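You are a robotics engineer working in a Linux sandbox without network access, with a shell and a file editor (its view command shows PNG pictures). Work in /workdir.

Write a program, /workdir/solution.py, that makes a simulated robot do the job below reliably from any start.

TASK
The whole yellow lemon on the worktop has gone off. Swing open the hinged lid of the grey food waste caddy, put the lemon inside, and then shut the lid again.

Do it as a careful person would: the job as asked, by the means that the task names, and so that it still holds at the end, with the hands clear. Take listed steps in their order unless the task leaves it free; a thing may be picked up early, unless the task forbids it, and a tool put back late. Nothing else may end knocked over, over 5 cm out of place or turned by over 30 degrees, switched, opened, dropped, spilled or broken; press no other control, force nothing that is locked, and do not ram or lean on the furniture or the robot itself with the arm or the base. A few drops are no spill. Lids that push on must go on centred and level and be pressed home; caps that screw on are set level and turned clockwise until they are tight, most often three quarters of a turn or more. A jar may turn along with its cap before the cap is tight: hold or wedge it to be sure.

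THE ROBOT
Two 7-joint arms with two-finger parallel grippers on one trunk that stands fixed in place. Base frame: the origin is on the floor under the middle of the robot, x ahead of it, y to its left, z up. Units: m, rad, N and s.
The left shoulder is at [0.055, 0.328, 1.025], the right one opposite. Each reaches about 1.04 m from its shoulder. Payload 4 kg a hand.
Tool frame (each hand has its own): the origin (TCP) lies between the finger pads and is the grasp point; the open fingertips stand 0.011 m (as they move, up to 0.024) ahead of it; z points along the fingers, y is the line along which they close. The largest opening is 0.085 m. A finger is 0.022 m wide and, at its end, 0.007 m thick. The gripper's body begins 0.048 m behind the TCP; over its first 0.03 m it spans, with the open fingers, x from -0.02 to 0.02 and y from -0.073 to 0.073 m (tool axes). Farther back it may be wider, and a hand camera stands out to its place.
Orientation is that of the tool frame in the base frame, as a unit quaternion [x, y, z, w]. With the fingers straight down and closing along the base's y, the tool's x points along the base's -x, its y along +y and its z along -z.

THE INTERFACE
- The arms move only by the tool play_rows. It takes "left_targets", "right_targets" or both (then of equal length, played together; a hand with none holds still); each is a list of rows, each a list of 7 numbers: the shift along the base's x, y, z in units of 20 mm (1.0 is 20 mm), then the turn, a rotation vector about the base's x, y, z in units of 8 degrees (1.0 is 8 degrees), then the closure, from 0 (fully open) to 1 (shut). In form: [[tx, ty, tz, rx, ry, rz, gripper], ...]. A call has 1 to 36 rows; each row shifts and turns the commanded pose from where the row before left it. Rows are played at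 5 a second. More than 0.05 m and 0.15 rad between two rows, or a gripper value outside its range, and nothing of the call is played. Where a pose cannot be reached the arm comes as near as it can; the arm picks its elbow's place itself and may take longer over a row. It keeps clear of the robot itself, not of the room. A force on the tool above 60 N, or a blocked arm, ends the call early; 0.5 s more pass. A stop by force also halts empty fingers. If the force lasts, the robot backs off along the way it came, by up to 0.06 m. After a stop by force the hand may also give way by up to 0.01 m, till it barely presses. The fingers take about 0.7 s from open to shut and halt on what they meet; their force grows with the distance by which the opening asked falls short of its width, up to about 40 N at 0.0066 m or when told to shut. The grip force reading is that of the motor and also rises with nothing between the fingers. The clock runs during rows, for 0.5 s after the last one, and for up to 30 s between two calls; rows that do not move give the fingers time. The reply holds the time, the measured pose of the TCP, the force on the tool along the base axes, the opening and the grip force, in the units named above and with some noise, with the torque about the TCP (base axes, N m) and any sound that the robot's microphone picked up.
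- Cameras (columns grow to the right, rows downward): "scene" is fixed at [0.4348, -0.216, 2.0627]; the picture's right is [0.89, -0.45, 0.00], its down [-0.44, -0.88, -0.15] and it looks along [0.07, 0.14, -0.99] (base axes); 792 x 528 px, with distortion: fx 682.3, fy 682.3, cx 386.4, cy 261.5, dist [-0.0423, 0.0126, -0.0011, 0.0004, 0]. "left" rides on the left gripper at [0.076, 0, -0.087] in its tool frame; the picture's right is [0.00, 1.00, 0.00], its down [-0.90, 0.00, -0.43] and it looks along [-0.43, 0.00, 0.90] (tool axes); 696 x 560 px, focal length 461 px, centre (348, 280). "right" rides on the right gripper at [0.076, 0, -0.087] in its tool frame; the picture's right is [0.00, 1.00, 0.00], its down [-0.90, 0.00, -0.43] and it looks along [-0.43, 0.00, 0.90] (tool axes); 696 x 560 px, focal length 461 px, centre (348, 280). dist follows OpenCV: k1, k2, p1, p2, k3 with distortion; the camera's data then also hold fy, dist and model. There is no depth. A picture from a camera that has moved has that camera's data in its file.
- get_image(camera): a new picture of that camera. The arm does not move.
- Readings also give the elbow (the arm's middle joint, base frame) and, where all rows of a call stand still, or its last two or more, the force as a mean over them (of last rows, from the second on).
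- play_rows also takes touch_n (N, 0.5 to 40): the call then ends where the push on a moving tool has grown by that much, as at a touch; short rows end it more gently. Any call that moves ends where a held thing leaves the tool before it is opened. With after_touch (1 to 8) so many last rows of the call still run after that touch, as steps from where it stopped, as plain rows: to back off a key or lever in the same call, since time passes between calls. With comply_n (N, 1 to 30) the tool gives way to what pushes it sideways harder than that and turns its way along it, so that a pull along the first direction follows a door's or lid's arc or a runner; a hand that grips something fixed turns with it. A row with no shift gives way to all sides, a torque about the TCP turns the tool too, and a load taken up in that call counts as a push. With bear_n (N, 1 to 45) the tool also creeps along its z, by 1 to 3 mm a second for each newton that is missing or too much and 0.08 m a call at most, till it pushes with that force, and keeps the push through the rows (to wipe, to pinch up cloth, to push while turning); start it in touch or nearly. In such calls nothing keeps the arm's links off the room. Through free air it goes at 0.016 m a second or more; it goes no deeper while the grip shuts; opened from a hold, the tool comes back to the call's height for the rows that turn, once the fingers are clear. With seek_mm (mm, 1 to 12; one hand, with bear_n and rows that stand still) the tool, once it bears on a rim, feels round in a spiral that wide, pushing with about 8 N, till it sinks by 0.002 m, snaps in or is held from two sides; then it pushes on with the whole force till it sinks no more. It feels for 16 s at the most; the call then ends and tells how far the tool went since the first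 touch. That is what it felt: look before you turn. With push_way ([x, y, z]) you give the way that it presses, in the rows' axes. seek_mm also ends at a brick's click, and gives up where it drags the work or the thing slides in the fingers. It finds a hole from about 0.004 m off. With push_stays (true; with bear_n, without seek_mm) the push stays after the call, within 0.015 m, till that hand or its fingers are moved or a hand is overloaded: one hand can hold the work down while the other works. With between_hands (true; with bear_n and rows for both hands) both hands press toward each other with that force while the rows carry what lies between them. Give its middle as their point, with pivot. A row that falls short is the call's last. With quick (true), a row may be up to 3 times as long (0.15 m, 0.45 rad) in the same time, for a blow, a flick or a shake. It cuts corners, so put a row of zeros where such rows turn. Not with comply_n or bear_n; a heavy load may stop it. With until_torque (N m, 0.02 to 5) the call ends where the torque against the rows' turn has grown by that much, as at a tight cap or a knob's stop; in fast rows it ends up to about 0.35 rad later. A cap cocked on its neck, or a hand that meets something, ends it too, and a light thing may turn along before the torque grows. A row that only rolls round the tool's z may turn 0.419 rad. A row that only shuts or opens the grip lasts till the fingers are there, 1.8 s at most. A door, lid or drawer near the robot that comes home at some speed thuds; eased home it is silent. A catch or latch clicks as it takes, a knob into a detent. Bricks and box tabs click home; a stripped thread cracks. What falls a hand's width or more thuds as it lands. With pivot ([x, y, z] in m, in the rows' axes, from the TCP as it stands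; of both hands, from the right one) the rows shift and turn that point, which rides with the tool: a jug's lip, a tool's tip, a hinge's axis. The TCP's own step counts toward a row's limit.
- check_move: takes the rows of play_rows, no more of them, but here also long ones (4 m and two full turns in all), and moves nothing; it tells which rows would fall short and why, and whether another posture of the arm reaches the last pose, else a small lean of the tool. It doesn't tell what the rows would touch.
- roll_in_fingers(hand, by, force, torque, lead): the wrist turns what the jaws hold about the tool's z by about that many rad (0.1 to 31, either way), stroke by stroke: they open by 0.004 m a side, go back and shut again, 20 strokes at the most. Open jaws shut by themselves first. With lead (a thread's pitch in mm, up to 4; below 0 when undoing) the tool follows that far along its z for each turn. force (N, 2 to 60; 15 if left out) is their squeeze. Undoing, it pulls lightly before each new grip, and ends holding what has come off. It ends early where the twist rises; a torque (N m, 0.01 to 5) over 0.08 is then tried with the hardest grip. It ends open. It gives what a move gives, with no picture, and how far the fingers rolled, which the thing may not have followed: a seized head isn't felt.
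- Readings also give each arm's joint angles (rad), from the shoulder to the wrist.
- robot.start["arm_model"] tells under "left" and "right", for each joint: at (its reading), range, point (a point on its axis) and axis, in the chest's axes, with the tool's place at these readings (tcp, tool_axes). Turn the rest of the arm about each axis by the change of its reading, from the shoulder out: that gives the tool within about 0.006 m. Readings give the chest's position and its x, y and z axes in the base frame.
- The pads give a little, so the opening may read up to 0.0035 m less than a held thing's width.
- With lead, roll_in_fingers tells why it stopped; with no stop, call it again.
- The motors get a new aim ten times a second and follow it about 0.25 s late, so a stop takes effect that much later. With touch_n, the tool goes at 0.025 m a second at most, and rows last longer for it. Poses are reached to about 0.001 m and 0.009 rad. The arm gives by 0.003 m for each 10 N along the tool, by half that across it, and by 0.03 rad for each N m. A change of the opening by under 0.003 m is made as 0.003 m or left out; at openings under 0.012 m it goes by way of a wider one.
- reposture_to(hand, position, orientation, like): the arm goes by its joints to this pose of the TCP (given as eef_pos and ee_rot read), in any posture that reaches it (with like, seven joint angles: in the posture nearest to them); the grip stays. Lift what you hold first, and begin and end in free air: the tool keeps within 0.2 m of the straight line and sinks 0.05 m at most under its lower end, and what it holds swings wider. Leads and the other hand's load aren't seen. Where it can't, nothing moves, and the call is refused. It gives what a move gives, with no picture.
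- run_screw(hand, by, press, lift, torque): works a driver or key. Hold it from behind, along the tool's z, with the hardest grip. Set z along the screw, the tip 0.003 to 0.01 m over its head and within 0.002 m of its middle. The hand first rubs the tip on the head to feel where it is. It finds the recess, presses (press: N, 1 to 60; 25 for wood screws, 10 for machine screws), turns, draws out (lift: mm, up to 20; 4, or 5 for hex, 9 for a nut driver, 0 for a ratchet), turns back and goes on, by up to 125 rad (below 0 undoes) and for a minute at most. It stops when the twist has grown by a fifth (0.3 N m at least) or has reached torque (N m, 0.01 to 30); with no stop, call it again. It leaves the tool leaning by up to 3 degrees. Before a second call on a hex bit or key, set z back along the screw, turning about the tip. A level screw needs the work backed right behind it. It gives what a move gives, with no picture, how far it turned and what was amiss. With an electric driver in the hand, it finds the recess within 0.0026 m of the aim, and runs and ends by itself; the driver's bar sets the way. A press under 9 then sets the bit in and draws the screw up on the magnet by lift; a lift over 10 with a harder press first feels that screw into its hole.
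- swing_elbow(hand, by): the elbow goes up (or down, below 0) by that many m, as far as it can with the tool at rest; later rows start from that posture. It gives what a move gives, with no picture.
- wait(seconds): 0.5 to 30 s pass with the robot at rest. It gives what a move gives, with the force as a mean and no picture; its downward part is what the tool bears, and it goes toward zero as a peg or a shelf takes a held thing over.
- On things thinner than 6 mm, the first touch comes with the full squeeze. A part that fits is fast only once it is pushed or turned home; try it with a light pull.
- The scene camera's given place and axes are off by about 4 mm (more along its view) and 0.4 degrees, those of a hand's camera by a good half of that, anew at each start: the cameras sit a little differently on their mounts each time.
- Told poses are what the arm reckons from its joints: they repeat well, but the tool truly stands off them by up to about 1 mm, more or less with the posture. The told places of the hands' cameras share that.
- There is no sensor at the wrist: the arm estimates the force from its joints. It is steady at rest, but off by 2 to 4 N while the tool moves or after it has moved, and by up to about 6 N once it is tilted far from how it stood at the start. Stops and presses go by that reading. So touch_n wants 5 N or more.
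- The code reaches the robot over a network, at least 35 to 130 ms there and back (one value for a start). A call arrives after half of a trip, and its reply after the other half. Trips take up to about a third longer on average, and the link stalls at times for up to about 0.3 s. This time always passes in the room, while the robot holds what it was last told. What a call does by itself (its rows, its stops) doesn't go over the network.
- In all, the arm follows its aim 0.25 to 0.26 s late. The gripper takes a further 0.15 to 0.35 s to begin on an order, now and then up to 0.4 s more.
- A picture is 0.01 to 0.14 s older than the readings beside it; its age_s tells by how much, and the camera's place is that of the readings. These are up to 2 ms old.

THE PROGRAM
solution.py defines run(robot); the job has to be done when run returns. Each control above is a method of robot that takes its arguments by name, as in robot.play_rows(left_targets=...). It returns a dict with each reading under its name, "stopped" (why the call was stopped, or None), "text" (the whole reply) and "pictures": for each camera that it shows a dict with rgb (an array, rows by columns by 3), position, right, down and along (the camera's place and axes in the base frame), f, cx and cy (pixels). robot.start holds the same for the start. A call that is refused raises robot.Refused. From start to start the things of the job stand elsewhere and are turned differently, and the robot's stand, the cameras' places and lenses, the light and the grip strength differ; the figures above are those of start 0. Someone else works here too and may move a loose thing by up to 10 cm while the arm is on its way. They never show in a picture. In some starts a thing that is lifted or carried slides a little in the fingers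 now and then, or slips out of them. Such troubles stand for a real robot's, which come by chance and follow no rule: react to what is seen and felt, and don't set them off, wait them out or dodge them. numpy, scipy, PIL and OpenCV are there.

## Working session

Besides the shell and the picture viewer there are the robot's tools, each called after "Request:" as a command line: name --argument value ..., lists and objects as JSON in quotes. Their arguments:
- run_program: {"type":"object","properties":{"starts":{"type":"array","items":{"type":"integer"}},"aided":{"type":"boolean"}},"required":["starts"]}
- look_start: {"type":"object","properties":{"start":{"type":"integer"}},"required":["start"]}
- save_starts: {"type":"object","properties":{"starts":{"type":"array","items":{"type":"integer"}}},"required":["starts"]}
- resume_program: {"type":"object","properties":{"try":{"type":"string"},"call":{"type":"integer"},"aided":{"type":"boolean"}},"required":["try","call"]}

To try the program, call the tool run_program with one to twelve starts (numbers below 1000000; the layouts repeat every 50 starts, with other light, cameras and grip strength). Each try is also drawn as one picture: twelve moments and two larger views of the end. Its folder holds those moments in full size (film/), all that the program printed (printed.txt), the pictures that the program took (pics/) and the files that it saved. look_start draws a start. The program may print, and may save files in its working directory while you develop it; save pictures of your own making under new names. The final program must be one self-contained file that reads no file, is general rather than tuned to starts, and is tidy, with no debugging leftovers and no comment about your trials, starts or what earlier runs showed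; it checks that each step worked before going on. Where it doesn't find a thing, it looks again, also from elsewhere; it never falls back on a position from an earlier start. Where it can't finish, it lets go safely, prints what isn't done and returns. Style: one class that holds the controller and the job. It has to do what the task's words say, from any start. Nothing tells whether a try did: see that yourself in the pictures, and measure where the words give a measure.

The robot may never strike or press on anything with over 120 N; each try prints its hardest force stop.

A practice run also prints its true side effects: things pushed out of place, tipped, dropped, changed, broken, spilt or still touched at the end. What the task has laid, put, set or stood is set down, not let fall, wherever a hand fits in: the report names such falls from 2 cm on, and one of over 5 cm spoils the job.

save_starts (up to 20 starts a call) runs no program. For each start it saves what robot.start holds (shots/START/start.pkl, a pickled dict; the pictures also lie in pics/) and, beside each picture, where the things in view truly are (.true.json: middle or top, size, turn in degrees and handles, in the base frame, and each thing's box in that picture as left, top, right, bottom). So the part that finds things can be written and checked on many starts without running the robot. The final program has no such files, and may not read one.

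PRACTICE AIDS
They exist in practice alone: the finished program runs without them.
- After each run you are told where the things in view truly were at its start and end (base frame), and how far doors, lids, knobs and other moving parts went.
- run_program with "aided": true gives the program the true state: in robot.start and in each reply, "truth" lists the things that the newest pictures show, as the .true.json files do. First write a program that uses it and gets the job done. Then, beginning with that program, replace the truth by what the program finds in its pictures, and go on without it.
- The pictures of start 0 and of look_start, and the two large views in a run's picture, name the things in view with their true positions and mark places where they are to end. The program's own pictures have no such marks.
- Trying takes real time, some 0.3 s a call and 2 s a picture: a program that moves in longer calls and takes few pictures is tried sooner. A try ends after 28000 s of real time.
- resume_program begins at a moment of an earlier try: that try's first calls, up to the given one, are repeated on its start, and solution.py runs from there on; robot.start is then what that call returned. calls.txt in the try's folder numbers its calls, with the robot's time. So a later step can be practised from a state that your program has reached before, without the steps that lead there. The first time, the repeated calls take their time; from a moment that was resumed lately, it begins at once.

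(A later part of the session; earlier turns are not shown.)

```bash
cd /workdir; sed -n 1,520p dev/main.py
```

```text
"""Swing the food waste caddy's lid open by its tab, set the lemon down inside and shut the lid."""
import cv2
import numpy as np
from scipy.spatial.transform import Rotation, Slerp

UP = np.array([0.0, 0.0, 1.0])
WORKTOP = 0.9
CLEAR_DEPTH = 0.39  # behind this much of the worktop stand the tap and the washing-up

SIDE = {"left": 1, "right": -1}
UPPER_ARM, FOREARM, HAND = 0.4208, 0.3145, 0.3096
FULL_OPENING = 0.0853
CAMERA_PLACE = np.array([0.076, 0.0, -0.087])
CAMERA_AXES = {"right": (0, 1, 0), "down": (-0.902, 0, -0.4317), "along": (-0.4317, 0, 0.902)}

# The caddy's frame: origin under its middle, x toward the tab, z up. The lid's frame starts at the hinge.
HINGE = np.array([-0.095, 0.0, 0.189])
TAB = np.array([0.1955, 0.0, 0.004])
TAB_SECTION = np.array([(190, 0, 6.5), (196, 0, 6.5), (197.5, 0, 5), (197.5, 0, 3), (196, 0, 1.8), (190, 0, 1.8)]) / 1000
TAB_WIDTH = 0.07
RIM, RIM_RADIUS = np.array([(0.187, 0, 0.005), (0.187, 0, 0.007)]), 0.005  # the lid's rounded edge beside the tab
OPEN = np.radians(108)
ARC = np.linspace(0, OPEN, 13)
CADDY_FLOOR = 0.004
LEMON_RADIUS, LEMON_REACH = 0.029, 0.04

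# Pinches of the tab's two ends: where across the pad they lie, the hand's roll, and the hand's range
# of lean toward the hinge, on the way and with the lid shut (degrees, 0 is square to the lid).
PINCHES = [(-0.0085, 0, (-135, 42.5), (-110, 42.5)), (0.0085, 0, (-200, -45), (-92, -45))]
PINCHES += [(-0.009, roll, (-50, 42.5), (-3, 42.5)) for roll in (-14, -7, 7, 14)]


# ---------------------------------------------------------------- geometry

def unit(v):
    return v / np.linalg.norm(v, axis=-1, keepdims=True)


def turn(axis, angle):
    """Rotation matrices about a coordinate axis."""
    c, s = np.cos(angle), np.sin(angle)
    i, j = (axis + 1) % 3, (axis + 2) % 3
    R = np.zeros(np.shape(angle) + (3, 3))
    R[..., axis, axis] = 1
    R[..., i, i], R[..., i, j], R[..., j, i], R[..., j, j] = c, -s, s, c
    return R


def frames(poses):
    """Positions and rotations for rows of x, y, z, yaw and two tilts."""
    return poses[..., :3], turn(0, poses[..., 4]) @ turn(1, poses[..., 5]) @ turn(2, poses[..., 3])


def placed(points, origin, axes):
    return origin[..., None, :] + points @ np.swapaxes(axes, -1, -2)


def beyond(a, b):
    """Signed distance from the region where both a and b are negative."""
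    return np.hypot(np.maximum(a, 0), np.maximum(b, 0)) + np.minimum(np.maximum(a, b), 0)


def outside(x, y, half_x, half_y, radius):
    """Signed distance from a rounded rectangle."""
    return beyond(np.abs(x) - half_x + radius, np.abs(y) - half_y + radius) - radius


def caddy_gap(points, lid, with_bail=True):
    """Signed distance from the caddy's wall, lid and folded carrying handle."""
    x, y, z = np.moveaxis(points, -1, 0)
    side = outside(x, y, 0.088, 0.101, 0.033) + 0.07 * np.clip(0.188 - z, 0, 0.188)
    gap = beyond(np.abs(side - 0.003) - 0.0035, z - 0.188)
    if with_bail:
        gap = np.minimum(gap, beyond(np.maximum(outside(x + 0.064, y, 0.068, 0.117, 0.01), -side), np.abs(z - 0.156) - 0.009))
    x, z = x - HINGE[0], z - HINGE[2]
    x, z = x * np.cos(lid) + z * np.sin(lid), z * np.cos(lid) - x * np.sin(lid)
    return np.minimum(gap, beyond(outside(x - 0.096, y, 0.091, 0.104, 0.035), np.abs(z - 0.006) - 0.001) - 0.005)


def minimise(cost, start, spread, rounds=12, count=160):
    """Cross-entropy search; cost takes one candidate per row."""
    rng = np.random.default_rng(0)
    mean = best = np.array(start, float)
    cover = np.diag(np.square(spread))
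    for _ in range(rounds):
        tries = np.vstack([best, mean, rng.multivariate_normal(mean, cover, count)])
        costs = cost(tries)
        elite = tries[np.argsort(costs)[:count // 8]]
        cover = 0.3 * cover + 0.7 * (elite - mean).T @ (elite - mean) / len(elite)
        mean, best = elite.mean(0), elite[0]
    return best, costs.min()


def penalty(slack):
    """Cost of margins that are comfortable from 1 on and broken below 0."""
    return (np.maximum(1 - slack, 0) ** 2 + 20 * np.maximum(-slack, 0)).sum(-1)


# ---------------------------------------------------------------- arm and hand

def shoulder(hand):
    return np.array([0.06, 0.33 * SIDE[hand], 1.025])


def joints_for(hand, p, R):
    """The six angles that give a tool pose with the elbow at its highest."""
    wrist = p - HAND * R[..., 2] - shoulder(hand)
    span = np.linalg.norm(wrist, axis=-1)
    swing = np.arctan2(wrist[..., 1], wrist[..., 0])
    bend = np.arccos(np.clip((span ** 2 - UPPER_ARM ** 2 - FOREARM ** 2) / (2 * UPPER_ARM * FOREARM), -1, 1))
    lean = np.arccos(wrist[..., 2] / span) - np.arctan2(FOREARM * np.sin(bend), UPPER_ARM + FOREARM * np.cos(bend))
    M = turn(1, -lean - bend) @ turn(2, -swing) @ R * [-1, -1, 1]
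    return np.stack([swing, lean, bend, np.arctan2(M[..., 1, 2], M[..., 0, 2]),
                     np.arccos(np.clip(M[..., 2, 2], -1, 1)), np.arctan2(M[..., 2, 1], -M[..., 2, 0])], -1)


def elbow_at(hand, q):
    return shoulder(hand) + UPPER_ARM * (turn(2, q[..., 0]) @ turn(1, q[..., 1]))[..., 2]


def pose_for(hand, q):
    fore = turn(2, q[..., 0]) @ turn(1, q[..., 1] + q[..., 2])
    R = fore @ turn(2, q[..., 3]) @ turn(1, q[..., 4]) @ turn(2, q[..., 5]) * [-1, -1, 1]
    return elbow_at(hand, q) + FOREARM * fore[..., 2] + HAND * R[..., 2], R


def rest_joints(hand):
    return np.array([1.35 * SIDE[hand], 0.0, 1.45, 0.0, 1.55, 0.0])


def pad_tip(width):
    """How far the fingertips stand ahead of the TCP at an opening."""
    return np.sqrt(0.0575 ** 2 - (width / 2 - 0.0057) ** 2) - 0.033


def pinch_depth(roll):
    """How far the middle of a pinched tab lies behind the fingertips."""
    return 0.004 + TAB_WIDTH / 2 * abs(np.sin(roll)) if roll else 0.0025


def seat(pinch, lean):
    """How far out from its place on the tab a pinch stands when the pads touch the lid's rim."""
    across, roll, _ = pinch
    gaps = np.arange(-0.002, 0.008, 0.0002)
    rim = placed((RIM[:, None] - TAB - np.outer(gaps, [1, 0, 0])).reshape(-1, 3), np.zeros(3), turn(1, lean))
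    reach = pinch_depth(roll) + TAB_WIDTH / 2 * abs(np.sin(roll))
    clear = beyond(np.abs(rim[..., 0] + across) - 0.011, -rim[..., 2] - reach) > RIM_RADIUS
    return gaps[clear.reshape(np.shape(lean) + (2, -1)).all(-2).argmax(-1)]


def hand_balls(width, with_fingertips=True):
    """The hand as rows of x, y, z and radius in the tool frame."""
    y, tip = width / 2, pad_tip(width)
    half = [(0, 0.046 + 0.4 * y, -0.038, 0.013), (0, 0.059, -0.062, 0.015), (0, 0.055, -0.084, 0.015),
            (0, 0.036, -0.056, 0.02), (0, 0.022, -0.08, 0.028), (0.06, 0.028, -0.154, 0.025)]
    if with_fingertips:
        half += [(0, y + 0.012, tip - 0.03, 0.011)] + [(x, y + 0.004, tip - 0.005, 0.007) for x in (-0.006, 0.006)]
    middle = [(0, 0, z, 0.041) for z in np.arange(-0.115, -0.28, -0.025)]
    middle += [(-0.042, 0, -0.1, 0.025), (0.082, 0, -0.098, 0.026), (0.06, 0, -0.154, 0.025)]
    return np.vstack([half, np.array(half) * [1, -1, 1, 1], middle])


# ---------------------------------------------------------------- pictures

def project(view, points):
    local = (points - view["position"]) @ np.column_stack([view["right"], view["down"], view["along"]])
    x, y = np.moveaxis(local[..., :2] / np.maximum(local[..., 2:], 0.01), -1, 0)
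    if view.get("dist") is not None:
        k1, k2, p1, p2, k3 = view["dist"]
        r = np.minimum(x * x + y * y, 2.0)
        gain = 1 + r * (k1 + r * (k2 + r * k3))
        x, y = x * gain + 2 * p1 * x * y + p2 * (r + 2 * x * x), y * gain + p1 * (r + 2 * y * y) + 2 * p2 * x * y
    return np.stack([view["cx"] + view["f"] * x, view["cy"] + view.get("fy", view["f"]) * y], -1)


def sight(view, pixels):
    """Unit rays through pixels."""
    matrix = np.array([[view["f"], 0, view["cx"]], [0, view.get("fy", view["f"]), view["cy"]], [0, 0, 1.0]])
    lens = np.zeros(5) if view.get("dist") is None else np.array(view["dist"], float)
    flat = cv2.undistortPoints(pixels.reshape(-1, 1, 2).astype(float), matrix, lens)[:, 0]
    return unit(flat[:, :1] * view["right"] + flat[:, 1:] * view["down"] + view["along"])


def in_view(view, points):
    pixels = project(view, points)
    return ((pixels > 3) & (pixels < np.array(view["rgb"].shape[1::-1]) - 4)).all(-1)


def sample(image, pixels):
    flat = pixels.reshape(-1, pixels.shape[-2], 2).astype(np.float32)
    return cv2.remap(image, flat, None, cv2.INTER_LINEAR).reshape(*pixels.shape[:-1], -1)


def gradients(view, blur):
    known = view.setdefault("gradients", {})
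    if blur not in known:
        image = cv2.GaussianBlur(np.sqrt(view["rgb"].astype(np.float32) / 255), (0, 0), blur)
        known[blur] = [cv2.Sobel(image, cv2.CV_32F, 1 - k, k) * blur / 8 for k in (0, 1)]
    return known[blur]


def support(view, blur, points, tangents, origin, axes):
    """From 0 to 1 for each outline point: how clearly the picture shows an edge along its tangent."""
    pixels = project(view, placed(points, origin, axes))
    way = project(view, placed(points + 0.001 * tangents, origin, axes)) - pixels
    way /= np.linalg.norm(way, axis=-1, keepdims=True) + 1e-9
    gx, gy = (sample(slope, pixels) for slope in gradients(view, blur))
    across = np.linalg.norm(gx * way[..., 1:] - gy * way[..., :1], axis=-1)
    along = np.linalg.norm(gx * way[..., :1] + gy * way[..., 1:], axis=-1)
    edge = np.maximum(across - along, 0)
    return edge / (edge + 0.03)


def polyline(corners, count):
    """Evenly spaced points and their tangents."""
    corners = np.asarray(corners, float)
    run = np.r_[0, np.cumsum(np.linalg.norm(np.diff(corners, axis=0), axis=1))]
    marks = (np.arange(count) + 0.5) / count * run[-1]
    points = np.column_stack([np.interp(marks, run, column) for column in corners.T])
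    return points, unit(np.diff(corners, axis=0))[np.searchsorted(run, marks) - 1]


def ring(half_x, half_y, radius, height, count):
    """A level rounded rectangle, anticlockwise."""
    angles = np.linspace(0, np.pi / 2, 12) + np.pi / 2 * np.arange(4)[:, None]
    x = np.array([[1], [-1], [-1], [1]]) * (half_x - radius) + radius * np.cos(angles)
    y = np.array([[1], [1], [-1], [-1]]) * (half_y - radius) + radius * np.sin(angles)
    corners = np.column_stack([x.ravel(), y.ravel(), np.full(x.size, height)])
    return polyline(np.vstack([corners, corners[0]]), count)


def contour(points, tangents, radius, eye, side=None):
    """The silhouette of a tube round a line; by default the outer one of an anticlockwise line."""
    side = np.sign((eye - points)[:, 2:]) if side is None else side
    return points + radius * side * unit(np.cross(tangents, eye - points)), tangents


def pad_edges(width):
    """The edges of both finger pads that the hand's camera sees, in the tool frame."""
    lines = [((0.0108, y, -0.024), (0.0108, y, 0.005)) for y in (0.0016, 0.0067)]
    lines += [((-0.0108, 0, -0.024), (-0.0108, 0, 0.005)), ((-0.007, 0, 0.0109), (0.007, 0, 0.0109)),
              ((0.0108, 0.002, -0.0263), (0.0108, 0.006, -0.0263)), ((0.0096, 0.001, 0.0097), (0.0096, 0.006, 0.0097)),
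              ((-0.009, 0, -0.0263), (0.009, 0, -0.0263))]
    parts = [polyline((np.array(line) + [0, width / 2, 0]) * [1, side, 1], 7) for line in lines for side in (1, -1)]
    return [np.vstack(column) for column in zip(*parts)]


def tab_edges(eye):
    """The outline of the tab as an eye sees it, all in the lid's frame."""
    rays = unit((TAB_SECTION - eye) * [1, 0, 1])
    bearings = np.cross(rays, rays.mean(0))[:, 1]
    a, b, half = TAB_SECTION[bearings.argmin()], TAB_SECTION[bearings.argmax()], np.array([0, TAB_WIDTH / 2, 0])
    return [polyline([a - half, a + half], 10), polyline([b - half, b + half], 10),
            polyline([a - half, b - half], 4), polyline([a + half, b + half], 4)]


def caddy_edges(eye, lid):
    """The caddy's outline points and tangents that an eye sees, all in the caddy's frame."""
    swing = turn(1, -lid)
    lid_eye = (eye - HINGE) @ swing
    points, tangents = ring(0.0905, 0.1035, 0.0345, 0.006, 80)
    free = (points[:, 0] < 0) | (np.abs(points[:, 1]) > 0.037)
    slab = contour(points[free] + [0.096, 0, 0], tangents[free], 0.0055, lid_eye)
    points, tangents = ring(0.092, 0.105, 0.035, 0.012 if lid_eye[2] > 0.006 else 0.0, 48)
    face = points + [0.096, 0, 0], tangents
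    parts = [(p @ swing.T + HINGE, t @ swing.T) for p, t in [slab, face] + tab_edges(lid_eye)]
    bail = np.array([(0, 0.115, 0.164), (-0.116, 0.115, 0.152), (-0.127, 0.104, 0.152)])
    bail = polyline(np.vstack([bail, bail[::-1] * [1, -1, 1]]), 20)
    parts += [contour(*bail, 0.003, eye, side) for side in (1, -1)]
    parts.append(contour(*ring(0.092, 0.105, 0.037, 0.184, 40), 0.0038, eye))
    if lid:
        parts += [ring(0.094, 0.107, 0.04, 0.188, 40), ring(0.087, 0.1, 0.033, 0.188, 40), ring(0.072, 0.086, 0.029, 0.007, 24)]
    points, tangents = (np.vstack(column) for column in zip(*parts))
    rays = points[:, None] + np.arange(0.008, 0.3, 0.002)[:, None] * unit(eye - points)[:, None]
    seen = caddy_gap(rays, lid, with_bail=False).min(1) > -0.0015
    return points[seen], tangents[seen]


def visible_edges(view, pose, lid):
    origin, axes = frames(pose)
    points, tangents = caddy_edges((view["position"] - origin) @ axes, lid)
    keep = in_view(view, placed(points, origin, axes)) & ~hidden(view, placed(points, origin, axes))
    return points[keep], tangents[keep]


def fit_caddy(views, pose, lid, spread, blurs):
    """Move the caddy's model onto the pictures' edges; gives the score and the pose."""
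    spread = np.array([spread, spread, 0.001, spread * 8, 0.003, 0.003])
    for blur in blurs:
        edges = [visible_edges(view, pose, lid) for view in views]
        if min(len(points) for points, _ in edges) < 20:
            return 0.0, pose

        def cost(poses):
            unlevel = (((poses[:, [2, 4, 5]] - [WORKTOP, 0, 0]) / [0.001, 0.004, 0.004]) ** 2).sum(1)
            seen = [support(view, blur, *edge, *frames(poses)) for view, edge in zip(views, edges)]
            return 0.003 * unlevel - np.hstack(seen).mean(1)

        pose, value = minimise(cost, pose, spread, 8, 96)
        spread = spread / 2
    return -value, pose


def hidden(view, points):
    """Which points the robot's own hand, or what it holds, covers."""
    balls = view.get("covers", np.zeros((0, 4)))
    rays, centres = unit(points - view["position"]), balls[:, :3] - view["position"]
    ahead = rays @ centres.T
    return ((ahead > 0) & ((centres ** 2).sum(1) - ahead ** 2 < balls[:, 3] ** 2)).any(1)


def pose_grid(xs, ys, yaws):
    x, y, yaw = np.meshgrid(xs, ys, yaws)
    return np.column_stack([x.ravel(), y.ravel(), np.full(x.size, WORKTOP), yaw.ravel(), np.zeros((x.size, 2))])


def peaks(poses, scores, apart):
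    """The four best poses that lie so far apart."""
    found = []
    for _ in range(4):
        found.append(poses[scores.argmax()])
        scores = np.where(np.linalg.norm(poses[:, :2] - found[-1][:2], axis=1) < apart, -np.inf, scores)
    return found


def search_caddy(view):
    """Rough poses, up to quarter turns, of plain rounded rectangles at the height of the caddy's top."""
    poses = pose_grid(np.arange(0.2, 1, 0.0125), np.arange(-0.85, 0.7, 0.0125), np.arange(0, np.pi, np.pi / 18))
    poses = poses[in_view(view, poses[:, :3] + 0.19 * UP)]
    busy = np.sqrt(sum((slope ** 2).sum(-1) for slope in gradients(view, 1.5)))
    busy = cv2.GaussianBlur(busy / (busy + 0.03), (0, 0), 3)
    points, tangents = ring(0.096, 0.109, 0.04, 0.192, 32)
    inner = np.vstack([points * [k, k, 1] for k in (0.75, 0.4)])[::2]
    scores = np.concatenate([support(view, 3, points, tangents, *frames(some)).mean(1)
                             - sample(busy, project(view, placed(inner, *frames(some)))).mean((1, 2))
                             for some in np.array_split(poses, len(poses) // 10000 + 1)])
    return peaks(poses, scores, 0.04)


def yellow_blobs(view, height):
    """Centre, heading and size of each lemon-yellow patch, taken to lie at a height; the yellowest first."""
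    r, g, b = np.moveaxis(cv2.GaussianBlur(view["rgb"].astype(np.float32), (0, 0), 1), -1, 0)
    yellow = (g - b - np.abs(r - g)) / (np.maximum(r, g) + 15)
    mask = cv2.morphologyEx((yellow > 0.25).astype(np.uint8), cv2.MORPH_OPEN, np.ones((3, 3)))
    count, labels, stats, _ = cv2.connectedComponentsWithStats(mask)
    found = []
    for label in 1 + np.flatnonzero(stats[1:count, cv2.CC_STAT_AREA] > 60):
        patch = labels == label
        strength = np.percentile(yellow[patch], 75)
        core = patch & (yellow > 0.5 * strength)
        rays = sight(view, cv2.convexHull(cv2.findNonZero(core.astype(np.uint8))))
        middle = unit(rays.mean(0))
        plane = np.linalg.svd(middle[None])[2][1:]
        m = cv2.moments((1000 * rays @ plane.T / (rays @ middle)[:, None]).astype(np.float32))
        if m["m00"] <= 0 or middle[2] > -0.2 or strength < 0.36:
            continue
        middle = unit(middle + np.array([m["m10"], m["m01"]]) / m["m00"] / 1000 @ plane)
        depth = (height - view["position"][2]) / middle[2]
        spread, ways = np.linalg.eigh(np.array([[m["mu20"], m["mu11"]], [m["mu11"], m["mu02"]]]) / m["m00"])
        axis = ways[:, 1] @ plane
        axis -= middle * axis[2] / middle[2]
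        found.append((strength, view["position"] + depth * middle, np.arctan2(axis[1], axis[0]), 0.004 * np.sqrt(spread) * depth))
    return [blob[1:] for blob in sorted(found, key=lambda blob: -blob[0])]


def worktop_edge(view, origin):
    """The worktop's inward direction and its front edge's offset along it: where the wood begins."""
    x, y = np.meshgrid(*[np.arange(-0.6, 0.6, 0.008)] * 2)
    offsets = np.stack([x, y, 0 * x], -1)
    grey = np.median(sample(view["rgb"], project(view, origin + ring(0.05, 0.05, 0.02, 0.2, 40)[0])), 0)
    colour = cv2.blur(sample(view["rgb"], project(view, origin + offsets)) / np.maximum(grey, 1), (2, 2))
    seen = in_view(view, origin + offsets)
    wood, offsets = (colour[..., 2] < 0.72 * colour[..., 0])[seen], offsets[seen]
    ways = turn(2, np.radians(np.arange(-70, 71, 2)))[..., 0]
    steps = []
    for inward in ways:
        bins = np.round(offsets @ inward / 0.01).astype(int) + 100
        share = np.bincount(bins, wood, 200) / (np.bincount(bins, minlength=200) + 5)
        steps.append([share[k:k + 8].sum() - share[k - 8:k].sum() for k in range(70, 100)])
    way, k = np.unravel_index(np.argmax(steps), np.shape(steps))
    return ways[way], origin @ ways[way] + (k - 30.5) * 0.01


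class CaddyJob:
    """The controller of both arms and the steps of the job. A step that can't be done raises RuntimeError."""

    def __init__(self, robot):
        self.robot = robot
        self.state = dict(robot.start)
        self.aim = {hand: self.pose(hand) for hand in SIDE}
        self.opening = dict.fromkeys(SIDE, FULL_OPENING)
        self.load = {hand: np.zeros((0, 4)) for hand in SIDE}
        self.mounts = {hand: self.calibrate(hand) for hand in SIDE}
        self.caddy = None
        self.lid = 0.0
        self.inward, self.front = None, None
        self.picked_at = None

    # ------------------------------------------------------------ moving

    def pose(self, hand):
        return np.array(self.state[hand + "_eef_pos"]), Rotation.from_quat(self.state[hand + "_ee_rot"]).as_matrix()

    def width(self, hand):
        return self.state[hand + "_gripper_width"]

    def note(self, hand, reply):
        """Take in a reply; tells whether the hand stands where it was sent."""
        self.state.update(reply)
        (p, R), (aim_p, aim_R) = self.pose(hand), self.aim[hand]
        arrived = (not reply["stopped"] and not any("out of reach" in key for key in reply)
                   and np.linalg.norm(p - aim_p) < 0.01 and Rotation.from_matrix(R @ aim_R.T).magnitude() < 0.08)
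        if not arrived:
            self.aim[hand] = p, R
        return arrived

    def rows(self, hand, p, R, step):
        """Even rows from the present aim through the poses, and the pose after each row."""
        p = np.vstack([self.aim[hand][0], p])
        R = Rotation.from_matrix(np.vstack([self.aim[hand][1][None], np.reshape(R, (-1, 3, 3))]))
        lengths = np.maximum(np.linalg.norm(np.diff(p, axis=0), axis=1), (R[1:] * R[:-1].inv()).magnitude() / 4)
        run = np.r_[0, np.cumsum(lengths / step + 1e-9)]
        marks = np.linspace(0, run[-1], int(np.ceil(run[-1])) + 1)
        p, R = np.column_stack([np.interp(marks, run, column) for column in p.T]), Slerp(run, R)(marks)
        rows = np.column_stack([np.diff(p, axis=0) / 0.02, (R[1:] * R[:-1].inv()).as_rotvec() / np.radians(8),
                                np.full(len(p) - 1, 1 - self.opening[hand] / FULL_OPENING)])
        return rows, p[1:], R[1:].as_matrix()

    def follow(self, hand, p, R, step=0.025, **options):
        """Move through the poses by so much a row; tells whether the last one was reached."""
        rows, p, R = self.rows(hand, p, R, step)
        for part in np.array_split(np.arange(len(rows)), (len(rows) + 35) // 36):
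            self.aim[hand] = p[part[-1]], R[part[-1]]
            if not self.note(hand, self.robot.play_rows(**{hand + "_targets": rows[part].tolist()}, **options)):
                return False
        return True

    def grip(self, hand, opening):
        self.opening[hand] = opening
        row = [0.0] * 6 + [1 - opening / FULL_OPENING]
        self.note(hand, self.robot.play_rows(**{hand + "_targets": [row] * 3}))

    def raise_elbow(self, hand):
        """Bring the arm back to the posture that the plans assume."""
        lack = elbow_at(hand, joints_for(hand, *self.aim[hand]))[2] - self.state[hand + "_elbow"][2]
        if lack > 0.015:
            try:
                self.note(hand, self.robot.swing_elbow(hand=hand, by=float(lack)))
            except self.robot.Refused:
                pass

    def unfold(self, hand, height):
        """From any posture, by way of a height, to the rest posture: beside the trunk and out of the scene camera's way."""
        p, R = self.aim[hand]
        self.follow(hand, p + max(height - p[2], 0.01) * UP, R)
        q = rest_joints(hand)
        p, R = pose_for(hand, q)
        like = np.insert(q, 2, 0) * np.array([-SIDE[hand], 1, SIDE[hand], 1, SIDE[hand], 1, SIDE[hand]])
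        self.aim[hand] = p, R
        self.note(hand, self.robot.reposture_to(hand=hand, position=p.tolist(), like=like.tolist(),
                                                orientation=Rotation.from_matrix(R).as_quat().tolist()))

    def travel(self, hand, p, R):
        """Go to a pose through free air, with the other arm at rest; tells whether it got there."""
        for other in SIDE:
            if other != hand and not self.resting(other):
                self.rest(other)
        for _ in range(3):
            if self.follow(hand, *self.plan_route(hand, (p, R))):
                self.raise_elbow(hand)
                return True
            if self.state["stopped"]:
                return False
            self.raise_elbow(hand)
        return False

    def resting(self, hand):
        return np.linalg.norm(self.pose(hand)[0] - pose_for(hand, rest_joints(hand))[0]) < 0.05

    def rest(self, hand):
        if self.resting(hand):
            return
        if self.follow(hand, *self.plan_route(hand, pose_for(hand, rest_joints(hand)))):
            self.raise_elbow(hand)
        else:
            self.unfold(hand, WORKTOP + 0.42)

    # ------------------------------------------------------------ seeing

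    def calibrate(self, hand):
        """Where the hand's camera truly sits in the tool frame, from the finger pads in its picture."""
        view = dict(self.robot.start["pictures"][hand], position=np.zeros(3), **CAMERA_AXES)
        points, tangents = pad_edges(self.width(hand))
        spread = np.array([0.002] * 3 + [0.004] * 3)
        error = np.zeros(6)
        for blur in (4, 2, 1):
            def cost(errors):
                seen = support(view, blur, points - CAMERA_PLACE, tangents, *frames(errors))
                return 0.002 * ((errors / spread) ** 2).sum(1) - seen.mean(1)

            error, _ = minimise(cost, error, spread * blur / 4)
        shift, R = frames(error)
        return CAMERA_PLACE - shift @ R, {name: np.array(axis) @ R for name, axis in CAMERA_AXES.items()}

    def look(self, camera):
        reply = self.robot.get_image(camera=camera)
        self.state.update(reply)
        view = dict(reply["pictures"][camera])
        if camera in SIDE:
            (p, R), (place, axes) = self.pose(camera), self.mounts[camera]
            self.aim[camera] = p, R
            view.update({name: R @ axis for name, axis in axes.items()}, position=p + R @ place)
            balls = self.balls(camera)
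            balls = balls[balls[:, 2] > -0.07]
            view["covers"] = np.column_stack([placed(balls[:, :3], p, R), balls[:, 3] + 0.002])
        return view

    def overview(self):
        """A picture of the whole scene, with both arms out of the way."""
        for hand in SIDE:
```

```bash
cd /workdir; sed -n 520,981p dev/main.py
```

```text
        for hand in SIDE:
            self.rest(hand)
        return self.look("scene")

    def find_caddy(self):
        """Search the whole scene for the caddy and tell its lid's state."""
        for _ in range(3):
            view = self.overview()
            for rough in search_caddy(view):
                fits = [(*fit_caddy([view], rough + [0, 0, 0, quarter * np.pi / 2, 0, 0], lid, 0.008, (3, 1.5, 0.8)), lid)
                        for quarter in range(4) for lid in (0.0, OPEN)]
                score, pose, lid = max(fits, key=lambda fit: fit[0])
                if score > 0.42:
                    self.caddy, self.lid = pose, lid
                    if self.inward is None:
                        self.inward, self.front = worktop_edge(view, pose[:3])
                    return
        raise RuntimeError("the caddy can't be found")

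    def survey(self, view):
        """Refine the caddy's pose from close by; gives how far it was off, or infinity if it isn't seen."""
        edges, steps = visible_edges(view, self.caddy, self.lid), np.linspace(-0.03, 0.03, 21)
        if len(edges[0]) < 20:
            return np.inf
        poses = pose_grid(self.caddy[0] + steps, self.caddy[1] + steps, self.caddy[3] + 3 * steps[::2])
        starts = peaks(poses, support(view, 3, *edges, *frames(poses)).mean(1), 0.005)
        score, pose = max((fit_caddy([view], start, self.lid, 0.002, (2.5, 1.2)) for start in starts), key=lambda fit: fit[0])
        if score < 0.36:
            return np.inf
        off = np.linalg.norm((pose - self.caddy)[:4] * [1, 1, 1, 0.1])
        self.caddy = pose
        return off

    def confirm(self, views):
        """Fit the caddy to all these pictures at once; tells whether the last one still shows it there."""
        _, self.caddy = fit_caddy(views, self.caddy, self.lid, 0.0015, (2.5, 1.2))
        before, now = (fit_caddy([view], self.caddy, self.lid, 0.0005, (1.2,))[0] for view in views[-2:])
        return now > max(0.5 * before, 0.17)

    def spot_lemon(self, view):
        """The lemon's centre and heading if the picture shows all of it outside the caddy."""
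        for centre, heading, (short, long) in yellow_blobs(view, WORKTOP + LEMON_RADIUS):
            if 0.049 < short < 0.068 and long < 0.095 and not self.in_caddy(centre):
                return centre, heading
        return None

    def in_caddy(self, point):
        origin, axes = frames(self.caddy)
        return outside(*((point - origin) @ axes)[:2], 0.078, 0.091, 0.03) < 0

    def sees_lemon_inside(self, view):
        blobs = yellow_blobs(view, self.caddy[2] + CADDY_FLOOR + LEMON_RADIUS)
        return any(self.in_caddy(centre) and size[0] > 0.012 for centre, _, size in blobs)

    def search_lemon(self):
        """Look for the lemon along the worktop with the hands' cameras."""
        along = np.cross(UP, self.inward)
        for offset in (0.2, -0.2, 0.45, -0.45, 0.7):
            spot = self.strip_point(offset) + 0.35 * UP
            hand = "left" if spot[1] > 0 else "right"
            if self.travel(hand, *self.ease(hand, spot, np.column_stack([self.inward, -along, -UP]))):
                lemon = self.spot_lemon(self.look(hand))
                if lemon:
                    return lemon
        raise RuntimeError("the lemon can't be found")

    def strip_point(self, offset):
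        """A point on the free front strip of the worktop, so far to the left of the caddy."""
        point = self.caddy[:3] + offset * np.cross(UP, self.inward)
        return point + (self.front + 0.11 - point @ self.inward) * self.inward

    # ------------------------------------------------------------ planning

    def balls(self, hand):
        return np.vstack([hand_balls(self.width(hand)), self.load[hand]])

    def slack(self, hand, p, R, balls, lid, room):
        """Margins of tool poses: to the room, and to the arm's reach and joint ranges."""
        q = joints_for(hand, p, R)
        wrist, elbow = p - HAND * R[..., 2], elbow_at(hand, q)
        forearm = wrist[..., None, :] + np.linspace(0, 1, 8)[:, None] * (elbow - wrist)[..., None, :]
        points = np.concatenate([placed(balls[:, :3], p, R), forearm], -2)
        origin, axes = frames(self.caddy)
        gap = np.minimum(caddy_gap((points - origin) @ axes, np.asarray(lid)[..., None]), points[..., 2] - WORKTOP)
        gap = np.minimum(gap, self.front + CLEAR_DEPTH - points @ self.inward)
        gap = (gap - np.r_[balls[:, 3], np.full(8, 0.052)]) / np.r_[np.full(len(balls), room), np.full(8, max(room, 0.03))]
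        span = wrist - shoulder(hand)
        # With the elbow swung to the best side, the wrist has to bend only this much.
        least_bend = (np.arccos((unit(span) * R[..., 2]).sum(-1).clip(-1, 1))
                      - np.arccos((unit(span) * unit(wrist - elbow)).sum(-1).clip(-1, 1)))
        return np.stack([gap.min(-1), (0.732 - np.linalg.norm(span, axis=-1)) / 0.04, (2.5 - q[..., 2]) / 0.3,
                         (2.8 - np.abs(q[..., 3])) / 0.8, (q[..., 4] - 0.15) / 0.35, (2.45 - q[..., 4]) / 0.6,
                         (2.0 - least_bend) / 0.25, (2.95 - np.abs(q[..., 5])) / 0.7], -1)

    def ease(self, hand, p, R):
        """A comfortable pose in free air near the given one."""
        balls, spread = self.balls(hand), np.array([0.02] * 3 + [0.15] * 3)

        def poses(changes):
            shift, twist = frames(changes)
            return p + shift, twist @ R

        def cost(changes):
            return penalty(self.slack(hand, *poses(changes), balls, self.lid, 0.04)) + 0.15 * ((changes / spread) ** 2).sum(1)

        return poses(minimise(cost, np.zeros(6), spread, 8)[0])

    def viewpoint(self, hand, p, R):
        """A pose near the given one from which the camera looks down on the caddy's top and lid, past the fingers."""
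        balls, spread = self.balls(hand), np.array([0.06] * 3 + [0.15] * 3)
        corners = ring(0.096, 0.109, 0.04, 0.0, 8)[0] + [0.096, 0, 0]
        corners = placed(np.vstack([corners, corners @ turn(1, self.lid)]) + HINGE, *frames(self.caddy))

        def poses(changes):
            shift, twist = frames(changes)
            return p + shift, twist @ R

        def cost(changes):
            places, turns = poses(changes)
            local = ((corners - places[:, None]) @ turns - CAMERA_PLACE) @ np.transpose(list(CAMERA_AXES.values()))
            x, y = np.moveaxis(local[..., :2] / local[..., 2:].clip(min=0.01), -1, 0)
            cut = (np.abs(x) - 0.66).clip(min=0) + (np.abs(y + 0.18) - 0.36).clip(min=0)
            low = (0.65 - unit(places + turns @ CAMERA_PLACE - corners[:8].mean(0))[:, 2]).clip(min=0)
            return (penalty(self.slack(hand, places, turns, balls, self.lid, 0.07)) + 8 * cut.mean(1) + 8 * low ** 2
                    + 0.02 * ((changes / spread) ** 2).sum(1))

        return poses(minimise(cost, np.zeros(6), 2 * spread, 20)[0])

    def plan_route(self, hand, goal):
        """Poses along a short sweep of the joints that bends round the caddy."""
        first, last = joints_for(hand, *self.aim[hand]), joints_for(hand, *goal)
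        first[5] += 2 * np.pi * round((SIDE[hand] * self.state[hand + "_joint angles"][6] - first[5]) / (2 * np.pi))
        balls, t = self.balls(hand), np.linspace(0, 1, 25)[1:, None]

        def route(bends):
            return first + t * (last - first) + np.sin(np.pi * t) * bends[..., None, :6] + np.sin(2 * np.pi * t) * bends[..., None, 6:]

        def cost(bends):
            p, R = pose_for(hand, route(bends))
            slack = self.slack(hand, p, R, balls, self.lid, 0.05)
            slack[..., 0] = 1 + 2 * (slack[..., 0] - 1).clip(max=0) + 2 * slack[..., 0].clip(max=0)
            costs = penalty(slack)
            if len(self.load[hand]):
                # A load stays low and over the middle of the free strip, where a slip does no harm.
                costs += ((p @ self.inward - self.front - 0.13) / 0.12) ** 4 + 2 * (p[..., 2] - WORKTOP)
            return costs.mean(1) + 0.3 * (bends[:, :6] ** 2 + 4 * bends[:, 6:] ** 2).sum(1)

        size = min(1.0, np.abs(last - first).max() + 0.05)
        bends, _ = minimise(cost, np.zeros(12), size * np.repeat([0.3, 0.1], 6), 10, 96)
        p, R = pose_for(hand, route(bends))
        p[-1], R[-1] = goal
        return p, R

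    def tab_pose(self, pinch, lean, lid, gap=0.0):
        """Tool poses that hold the tab, or stand off it by a gap, at lid angles and leans."""
        across, roll, flip = pinch
        origin, axes = frames(self.caddy)
        lid_axes = axes @ turn(1, -lid)
        R = lid_axes @ turn(1, -lean) @ turn(0, np.pi + roll)
        contact = np.array([across, 0, pad_tip(TAB_WIDTH * np.cos(roll)) - pinch_depth(roll)])
        tab = origin + axes @ HINGE + lid_axes @ TAB + np.asarray(gap)[..., None] * lid_axes[..., 0]
        return tab - R @ contact, R * [flip, flip, 1]

    def plan_swings(self):
        """Ways to swing the lid, the best first: cost, hand, pinch and the lean at each angle of the arc."""
        balls, plans = hand_balls(0.075, with_fingertips=False), []
        for hand in SIDE:
            for across, roll, (low, high), (shut_low, shut_high) in PINCHES:
                for flip in (1, -1):
                    pinch = across, np.radians(roll), flip
                    degrees = np.arange(low, high + 1, 2.5)
                    leans = np.radians(degrees)
                    gaps = seat(pinch, leans).clip(min=0)
                    p, R = self.tab_pose(pinch, leans, ARC[:, None], gaps)
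                    costs = penalty(self.slack(hand, p, R, balls, ARC[:, None], 0.01)) + (gaps / 0.003) ** 2
                    costs[0, (degrees < shut_low) | (degrees > shut_high)] = np.inf
                    q = joints_for(hand, p, R)
                    # A rolled pinch creeps along the pads when it pivots on the tab.
                    pivoting = 2 * (leans - leans[:, None]) ** 2 + 0.3 * abs(roll) * np.abs(leans - leans[:, None])
                    total, trail = costs[0], []
                    for k in range(1, len(ARC)):
                        ways = total[:, None] + ((q[k] - q[k - 1][:, None]) ** 2).sum(-1) + pivoting
                        trail.append(ways.argmin(0))
                        total = ways.min(0) + costs[k]
                    picks = [total.argmin()]
                    for before in reversed(trail):
                        picks.append(before[picks[-1]])
                    plans.append((total.min() + 0.05 * abs(roll), hand, pinch, leans[picks[::-1]]))
        return sorted(plans, key=lambda plan: plan[0])

    def plan_grasp(self, hand, centre, heading, like=None):
        """The cost and pose of the best grip round the lemon's waist; if given, with the hand turned like an earlier one."""
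        balls, limits = hand_balls(0.08), np.array([0.3, 0.95, 0.2])

        def rotation(angles, yaw):
            return turn(2, yaw + angles[..., 0]) @ turn(1, angles[..., 1]) @ turn(0, np.pi + angles[..., 2])

        def cost(angles, yaw):
            R = rotation(angles, yaw)[:, None]
            p = centre + 0.003 * UP + np.array([0, 0, 0.05])[:, None] * UP - np.array([0, 0.05, 0])[:, None] * R[..., 2]
            slack = self.slack(hand, p, R, balls[balls[:, 2] < -0.02], self.lid, 0.015)
            return penalty(slack).mean(1) + 0.5 * ((angles / limits) ** 2 + 4 * (angles / limits) ** 8).sum(1)

        yaws = [heading, heading + np.pi]
        if like is not None:
            yaws = [max(yaws, key=lambda yaw: np.trace(rotation(np.zeros(3), yaw) @ like.T))]
        options = [(*minimise(lambda angles: cost(angles, yaw), np.zeros(3), limits / 2, 6), yaw) for yaw in yaws]
        angles, value, yaw = min(options, key=lambda option: option[1])
        return value, centre + 0.003 * UP, rotation(angles, yaw)

    def plan_descent(self, hand, load):
        """The cost and poses of the best way from above the caddy down to its floor, or as deep as the arm gets."""
        origin, axes = frames(self.caddy)
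        balls = np.vstack([hand_balls(0.07), load])
        lowest = CADDY_FLOOR + LEMON_REACH + 0.01

        def path(ends, t):
            bottom = ends[..., None, :6].clip(min=[-1, -1, lowest, -9, -9, -9])
            top = bottom * [1, 1, 0, 1, 1, 1] + np.insert(ends[..., None, 6:], 2, 0.26, -1)
            p, R = frames(top + t[:, None] * (bottom - top))
            return origin + p @ axes.T, R * [1, -1, -1]

        def cost(ends, t=np.linspace(0, 1, 12)):
            p, R = path(ends, t)
            costs = penalty(self.slack(hand, p, R, balls, OPEN, 0.012))
            inside = outside(ends[:, 0], ends[:, 1], 0.05, 0.06, 0.02).clip(min=0)
            return (costs.mean(1) + costs.max(1) + 60 * np.abs(ends[:, 2] - lowest) + 1000 * inside
                    + (ends[:, 4:6] ** 2).sum(1) + (ends[:, 8:] ** 2).sum(1))

        rng = np.random.default_rng(0)
        seeds = np.zeros((3000, 11))
        seeds[:, :6] = rng.uniform([-0.05, -0.06, lowest, -np.pi, -0.65, -0.65], [0.05, 0.06, 0.14, np.pi, 0.65, 0.65], (3000, 6))
        seeds = seeds[np.argsort(cost(seeds, np.ones(1)))[:150]]
        spread = [0.01, 0.01, 0.015, 0.2, 0.1, 0.1, 0.03, 0.03, 0.1, 0.1, 0.1]
        results = []
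        for _ in range(3):
            seeds = seeds[np.argsort(cost(seeds))]
            results.append(minimise(cost, seeds[0], spread, 16, 120))
            seeds = np.vstack([seeds[np.cos(seeds[:, 3] - seeds[0, 3]) < 0.8], seeds[-1]])
        ends, value = min(results, key=lambda result: result[1])
        return value, *path(ends, np.linspace(0, 1, 12))

    # ------------------------------------------------------------ the lid

    def stand_off(self, pinch, lean, distance):
        # Leaning a little more keeps the gap from costing any reach.
        p, R = self.tab_pose(pinch, lean + 0.07 * max(lean, 0), self.lid, seat(pinch, lean) + 0.008)
        return p - distance * R[:, 2], R

    def reach_tab(self, hand, pinch, lean, press):
        """Bring the open fingers to the lid's rim on both sides of the tab, looking on the way."""
        if not self.travel(hand, *self.viewpoint(hand, *self.stand_off(pinch, lean, 0.1))):
            return False
        views = [self.look(hand)]
        if self.survey(views[0]) > 0.03 or not self.travel(hand, *self.ease(hand, *self.stand_off(pinch, lean, 0.09))):
            return False
        views.append(self.look(hand))
        if not self.confirm(views):
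            return False
        self.follow(hand, *self.stand_off(pinch, lean, 0.03), step=0.012)
        if not self.confirm(views + [self.look(hand)]):
            return False
        # Closing fingers also advance, so most of their closing is done before they touch.
        self.opening[hand] = TAB_WIDTH + 0.008
        return (self.follow(hand, *self.stand_off(pinch, lean, 0.0), step=0.005, touch_n=15)
                and self.follow(hand, *self.tab_pose(pinch, lean, self.lid, seat(pinch, lean) - press), step=0.002))

    def holds_tab(self, hand):
        return abs(self.width(hand) - TAB_WIDTH) < 0.003 and self.state[hand + "_grasp_force"] > 6

    def tab_path(self, pinch, leans, arc):
        """Tool poses that carry the pinched tab along the arc, ending firmly shut or just short of the open stop."""
        p, R = self.tab_pose(pinch, leans[0], arc[0], np.array([seat(pinch, leans[0]), 0.0]))
        seated = (p[0] - p[1]) @ R
        angles = np.interp(arc, ARC, ARC - np.radians(np.r_[0.6, np.zeros(len(ARC) - 2), 1.5]))
        # The upright lid is kept in slight tension: pushed down, it would tip the caddy backward.
        p, R = self.tab_pose(pinch, leans, angles, 0.0025 * np.sin(angles) ** 2)
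        return p + R @ seated, R

    def swing_once(self, plan, goal, press):
        """Pinch the tab and carry it along the lid's arc; tells whether the lid is then seen at its goal."""
        _, hand, pinch, leans = plan
        arc, leans = (ARC, leans) if goal else (ARC[::-1], leans[::-1])
        held = self.reach_tab(hand, pinch, leans[0], press)
        if held:
            self.grip(hand, TAB_WIDTH - 0.0028)
            held = self.holds_tab(hand)
        if held:
            p, R = self.tab_path(pinch, leans, arc)
            held = self.follow(hand, p[1:-1], R[1:-1], step=0.01) and self.follow(hand, p[-1], R[-1], step=0.002)
            held = held and self.holds_tab(hand)
        if held:
            self.lid = goal
        self.back_off(hand)
        return held and self.travel(hand, *self.viewpoint(hand, *self.aim[hand])) and self.survey(self.look(hand)) < 0.03

    def back_off(self, hand):
        """Open the fingers and take them away from the tab: outward from the hinge, then backward."""
        self.grip(hand, FULL_OPENING)
        (p, R), (origin, axes) = self.aim[hand], frames(self.caddy)
        outward = unit((p - origin) @ axes * [1, 0, 1] - HINGE) @ axes.T
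        self.follow(hand, [p + 0.008 * outward, p + 0.008 * outward - 0.03 * R[:, 2]], [R, R], step=0.006)
        self.follow(hand, *self.ease(hand, p + 0.008 * outward - 0.08 * R[:, 2], R), step=0.015)

    def swing_lid(self, goal):
        for attempt in range(8):
            if self.lid == goal:
                return
            plans = self.plan_swings()
            plans = [plan for plan in plans if plan[0] < plans[0][0] + 6]
            # The open lid would give way to the fingers, so only the shut one is pressed.
            press = (0.0012 if goal else -0.0005) + 0.0005 * (attempt % 3)
            if not self.swing_once(plans[attempt // 2 % len(plans)], goal, press):
                self.find_caddy()
        if self.lid != goal:
            raise RuntimeError("the lid's tab can't be held")

    # ------------------------------------------------------------ the lemon

    def lemon_balls(self, R, heading):
        """The lemon in the frame of a tool that has just gripped it."""
        along = turn(2, heading)[:, 0] @ R
        return np.array([[*(k * along - 0.003 * UP @ R), radius] for k, radius in ((-0.022, 0.021), (0, 0.03), (0.022, 0.021))])

    def holds_lemon(self, hand):
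        if self.opening[hand] == 0 and self.width(hand) > 0.035:
            return True
        self.load[hand] = np.zeros((0, 4))
        return False

    def pick_lemon(self, hand, lemon):
        _, p, R = self.plan_grasp(hand, *lemon)
        for distance in (0.11, 0.06):
            if not self.travel(hand, *self.ease(hand, p - distance * R[:, 2], R)):
                return False
            expected, lemon = lemon, self.spot_lemon(self.look(hand))
            if lemon is None or np.linalg.norm(lemon[0] - expected[0]) > distance / 4 or abs(np.sin(lemon[1] - expected[1])) > 0.5:
                return False
            _, p, R = self.plan_grasp(hand, *lemon, like=R)
        self.follow(hand, p - 0.05 * R[:, 2], R, step=0.01)
        if self.follow(hand, p, R, step=0.005, touch_n=15):
            self.grip(hand, 0.0)
        if not self.holds_lemon(hand):
            self.grip(hand, FULL_OPENING)
            self.follow(hand, p - 0.08 * R[:, 2], R, step=0.015)
            return False
        self.load[hand], self.picked_at = self.lemon_balls(R, lemon[1]), (p, R)
        self.follow(hand, p + 0.05 * UP, R, step=0.01)
        return self.holds_lemon(hand)

    def clearance(self, hand, floor):
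        """How high the held lemon hangs over a level."""
        load = self.load[hand]
        return (placed(load[:, :3], *self.aim[hand])[:, 2] - load[:, 3]).min() - floor

    def set_down(self, hand, floor, opening):
        """Lower the held lemon onto what lies under it and let go."""
        p, R = self.aim[hand]
        self.follow(hand, p - max(self.clearance(hand, floor), 0.001) * UP, R, step=0.004, touch_n=10)
        self.load[hand] = np.zeros((0, 4))
        self.grip(hand, opening)

    def lay_down(self, hand, p, R):
        """Put the held lemon back on the worktop, at a pose like the one that picked it up."""
        if self.travel(hand, p + 0.04 * UP, R) and self.holds_lemon(hand):
            self.set_down(hand, WORKTOP, FULL_OPENING)
            self.follow(hand, self.aim[hand][0] - 0.1 * R[:, 2], R, step=0.015)

    def hand_over(self, hand):
        """Lay the held lemon where the other arm reaches it well."""
        (other,), (p, R), balls = set(SIDE) - {hand}, self.picked_at, self.balls(hand)

        def poses(choices):
            spots = np.array([self.strip_point(offset) for offset in choices[:, 0]])
            return spots + (p[2] - spots[:, 2:]) * UP, turn(2, choices[:, 1]) @ R

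        def cost(choices):
            spots, turned = poses(choices)
            distance = np.linalg.norm((spots - shoulder(other))[:, :2], axis=1)
            return (penalty(self.slack(hand, spots + 0.04 * UP, turned, balls, self.lid, 0.04)) + 0.05 * choices[:, 1] ** 2
                    + 20 * (distance - 0.6).clip(min=0) + 100 * (0.24 - np.abs(choices[:, 0])).clip(min=0))

        offset = (p - self.caddy[:3]) @ np.cross(UP, self.inward)
        (spot,), (turned,) = poses(minimise(cost, [0.3 * np.sign(offset), 0], [0.08, 0.6], 6)[0][None])
        self.lay_down(hand, spot, turned)

    def put_in(self, hand):
        """Take the held lemon down to the caddy's floor; tells whether it is seen to lie there."""
        for _ in range(3):
            _, p, R = self.plan_descent(hand, self.load[hand])
            if not self.travel(hand, p[0], R[0]):
                return False
            before, view = self.caddy, self.look(hand)
            if not self.holds_lemon(hand):
                return self.sees_lemon_inside(view)
            off = self.survey(view)
            if off > 0.04:
                return False
            if off > 0.008:
                continue
            p += self.caddy[:3] - before[:3]
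            self.follow(hand, p, R, step=0.005, touch_n=15)
            reached = np.linalg.norm(p - self.aim[hand][0], axis=1).argmin()
            floor = self.caddy[2] + CADDY_FLOOR
            if self.holds_lemon(hand) and self.clearance(hand, floor) < 0.045:
                self.set_down(hand, floor, 0.072)
            self.follow(hand, p[reached::-1], R[reached::-1], step=0.012)
            if not self.holds_lemon(hand):
                self.grip(hand, FULL_OPENING)
                return self.sees_lemon_inside(self.look(hand))
        return False

    def bin_lemon(self):
        for _ in range(7):
            scene = self.overview()
            if self.sees_lemon_inside(scene):
                return
            lemon = self.spot_lemon(scene) or self.search_lemon()
            grasps = {hand: self.plan_grasp(hand, *lemon) for hand in SIDE}
            descents = {hand: self.plan_descent(hand, self.lemon_balls(grasps[hand][2], lemon[1]))[0] for hand in SIDE}
            picker, placer = min(((a, b) for a in SIDE for b in SIDE),
                                 key=lambda pair: grasps[pair[0]][0] + descents[pair[1]] + 3 * (pair[0] != pair[1]))
            if self.pick_lemon(picker, lemon):
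                if picker != placer:
                    self.hand_over(picker)
                elif self.put_in(picker):
                    return
            self.let_go()
            self.find_caddy()
            self.swing_lid(OPEN)
        raise RuntimeError("the lemon can't be brought into the caddy")

    # ------------------------------------------------------------ the job

    def let_go(self):
        for hand in SIDE:
            if self.holds_lemon(hand):
                self.lay_down(hand, *self.picked_at)
            if self.opening[hand] != FULL_OPENING:
                self.grip(hand, FULL_OPENING)

    def run(self):
        steps = [("open the lid", lambda: self.swing_lid(OPEN)), ("put the lemon inside", self.bin_lemon),
                 ("shut the lid", lambda: self.swing_lid(0.0))]
        try:
            for hand in SIDE:
                self.unfold(hand, WORKTOP + 0.32)
            self.find_caddy()
            while steps:
                steps[0][1]()
                steps.pop(0)
            print("Done: the lemon lies in the caddy and the lid is shut.")
        except (RuntimeError, self.robot.Refused) as trouble:
            print(f"Not done: {', '.join(name for name, _ in steps)} ({trouble}).")
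            self.let_go()
        if self.caddy is not None:
            for hand in SIDE:
                self.rest(hand)


def run(robot):
    CaddyJob(robot).run()
```

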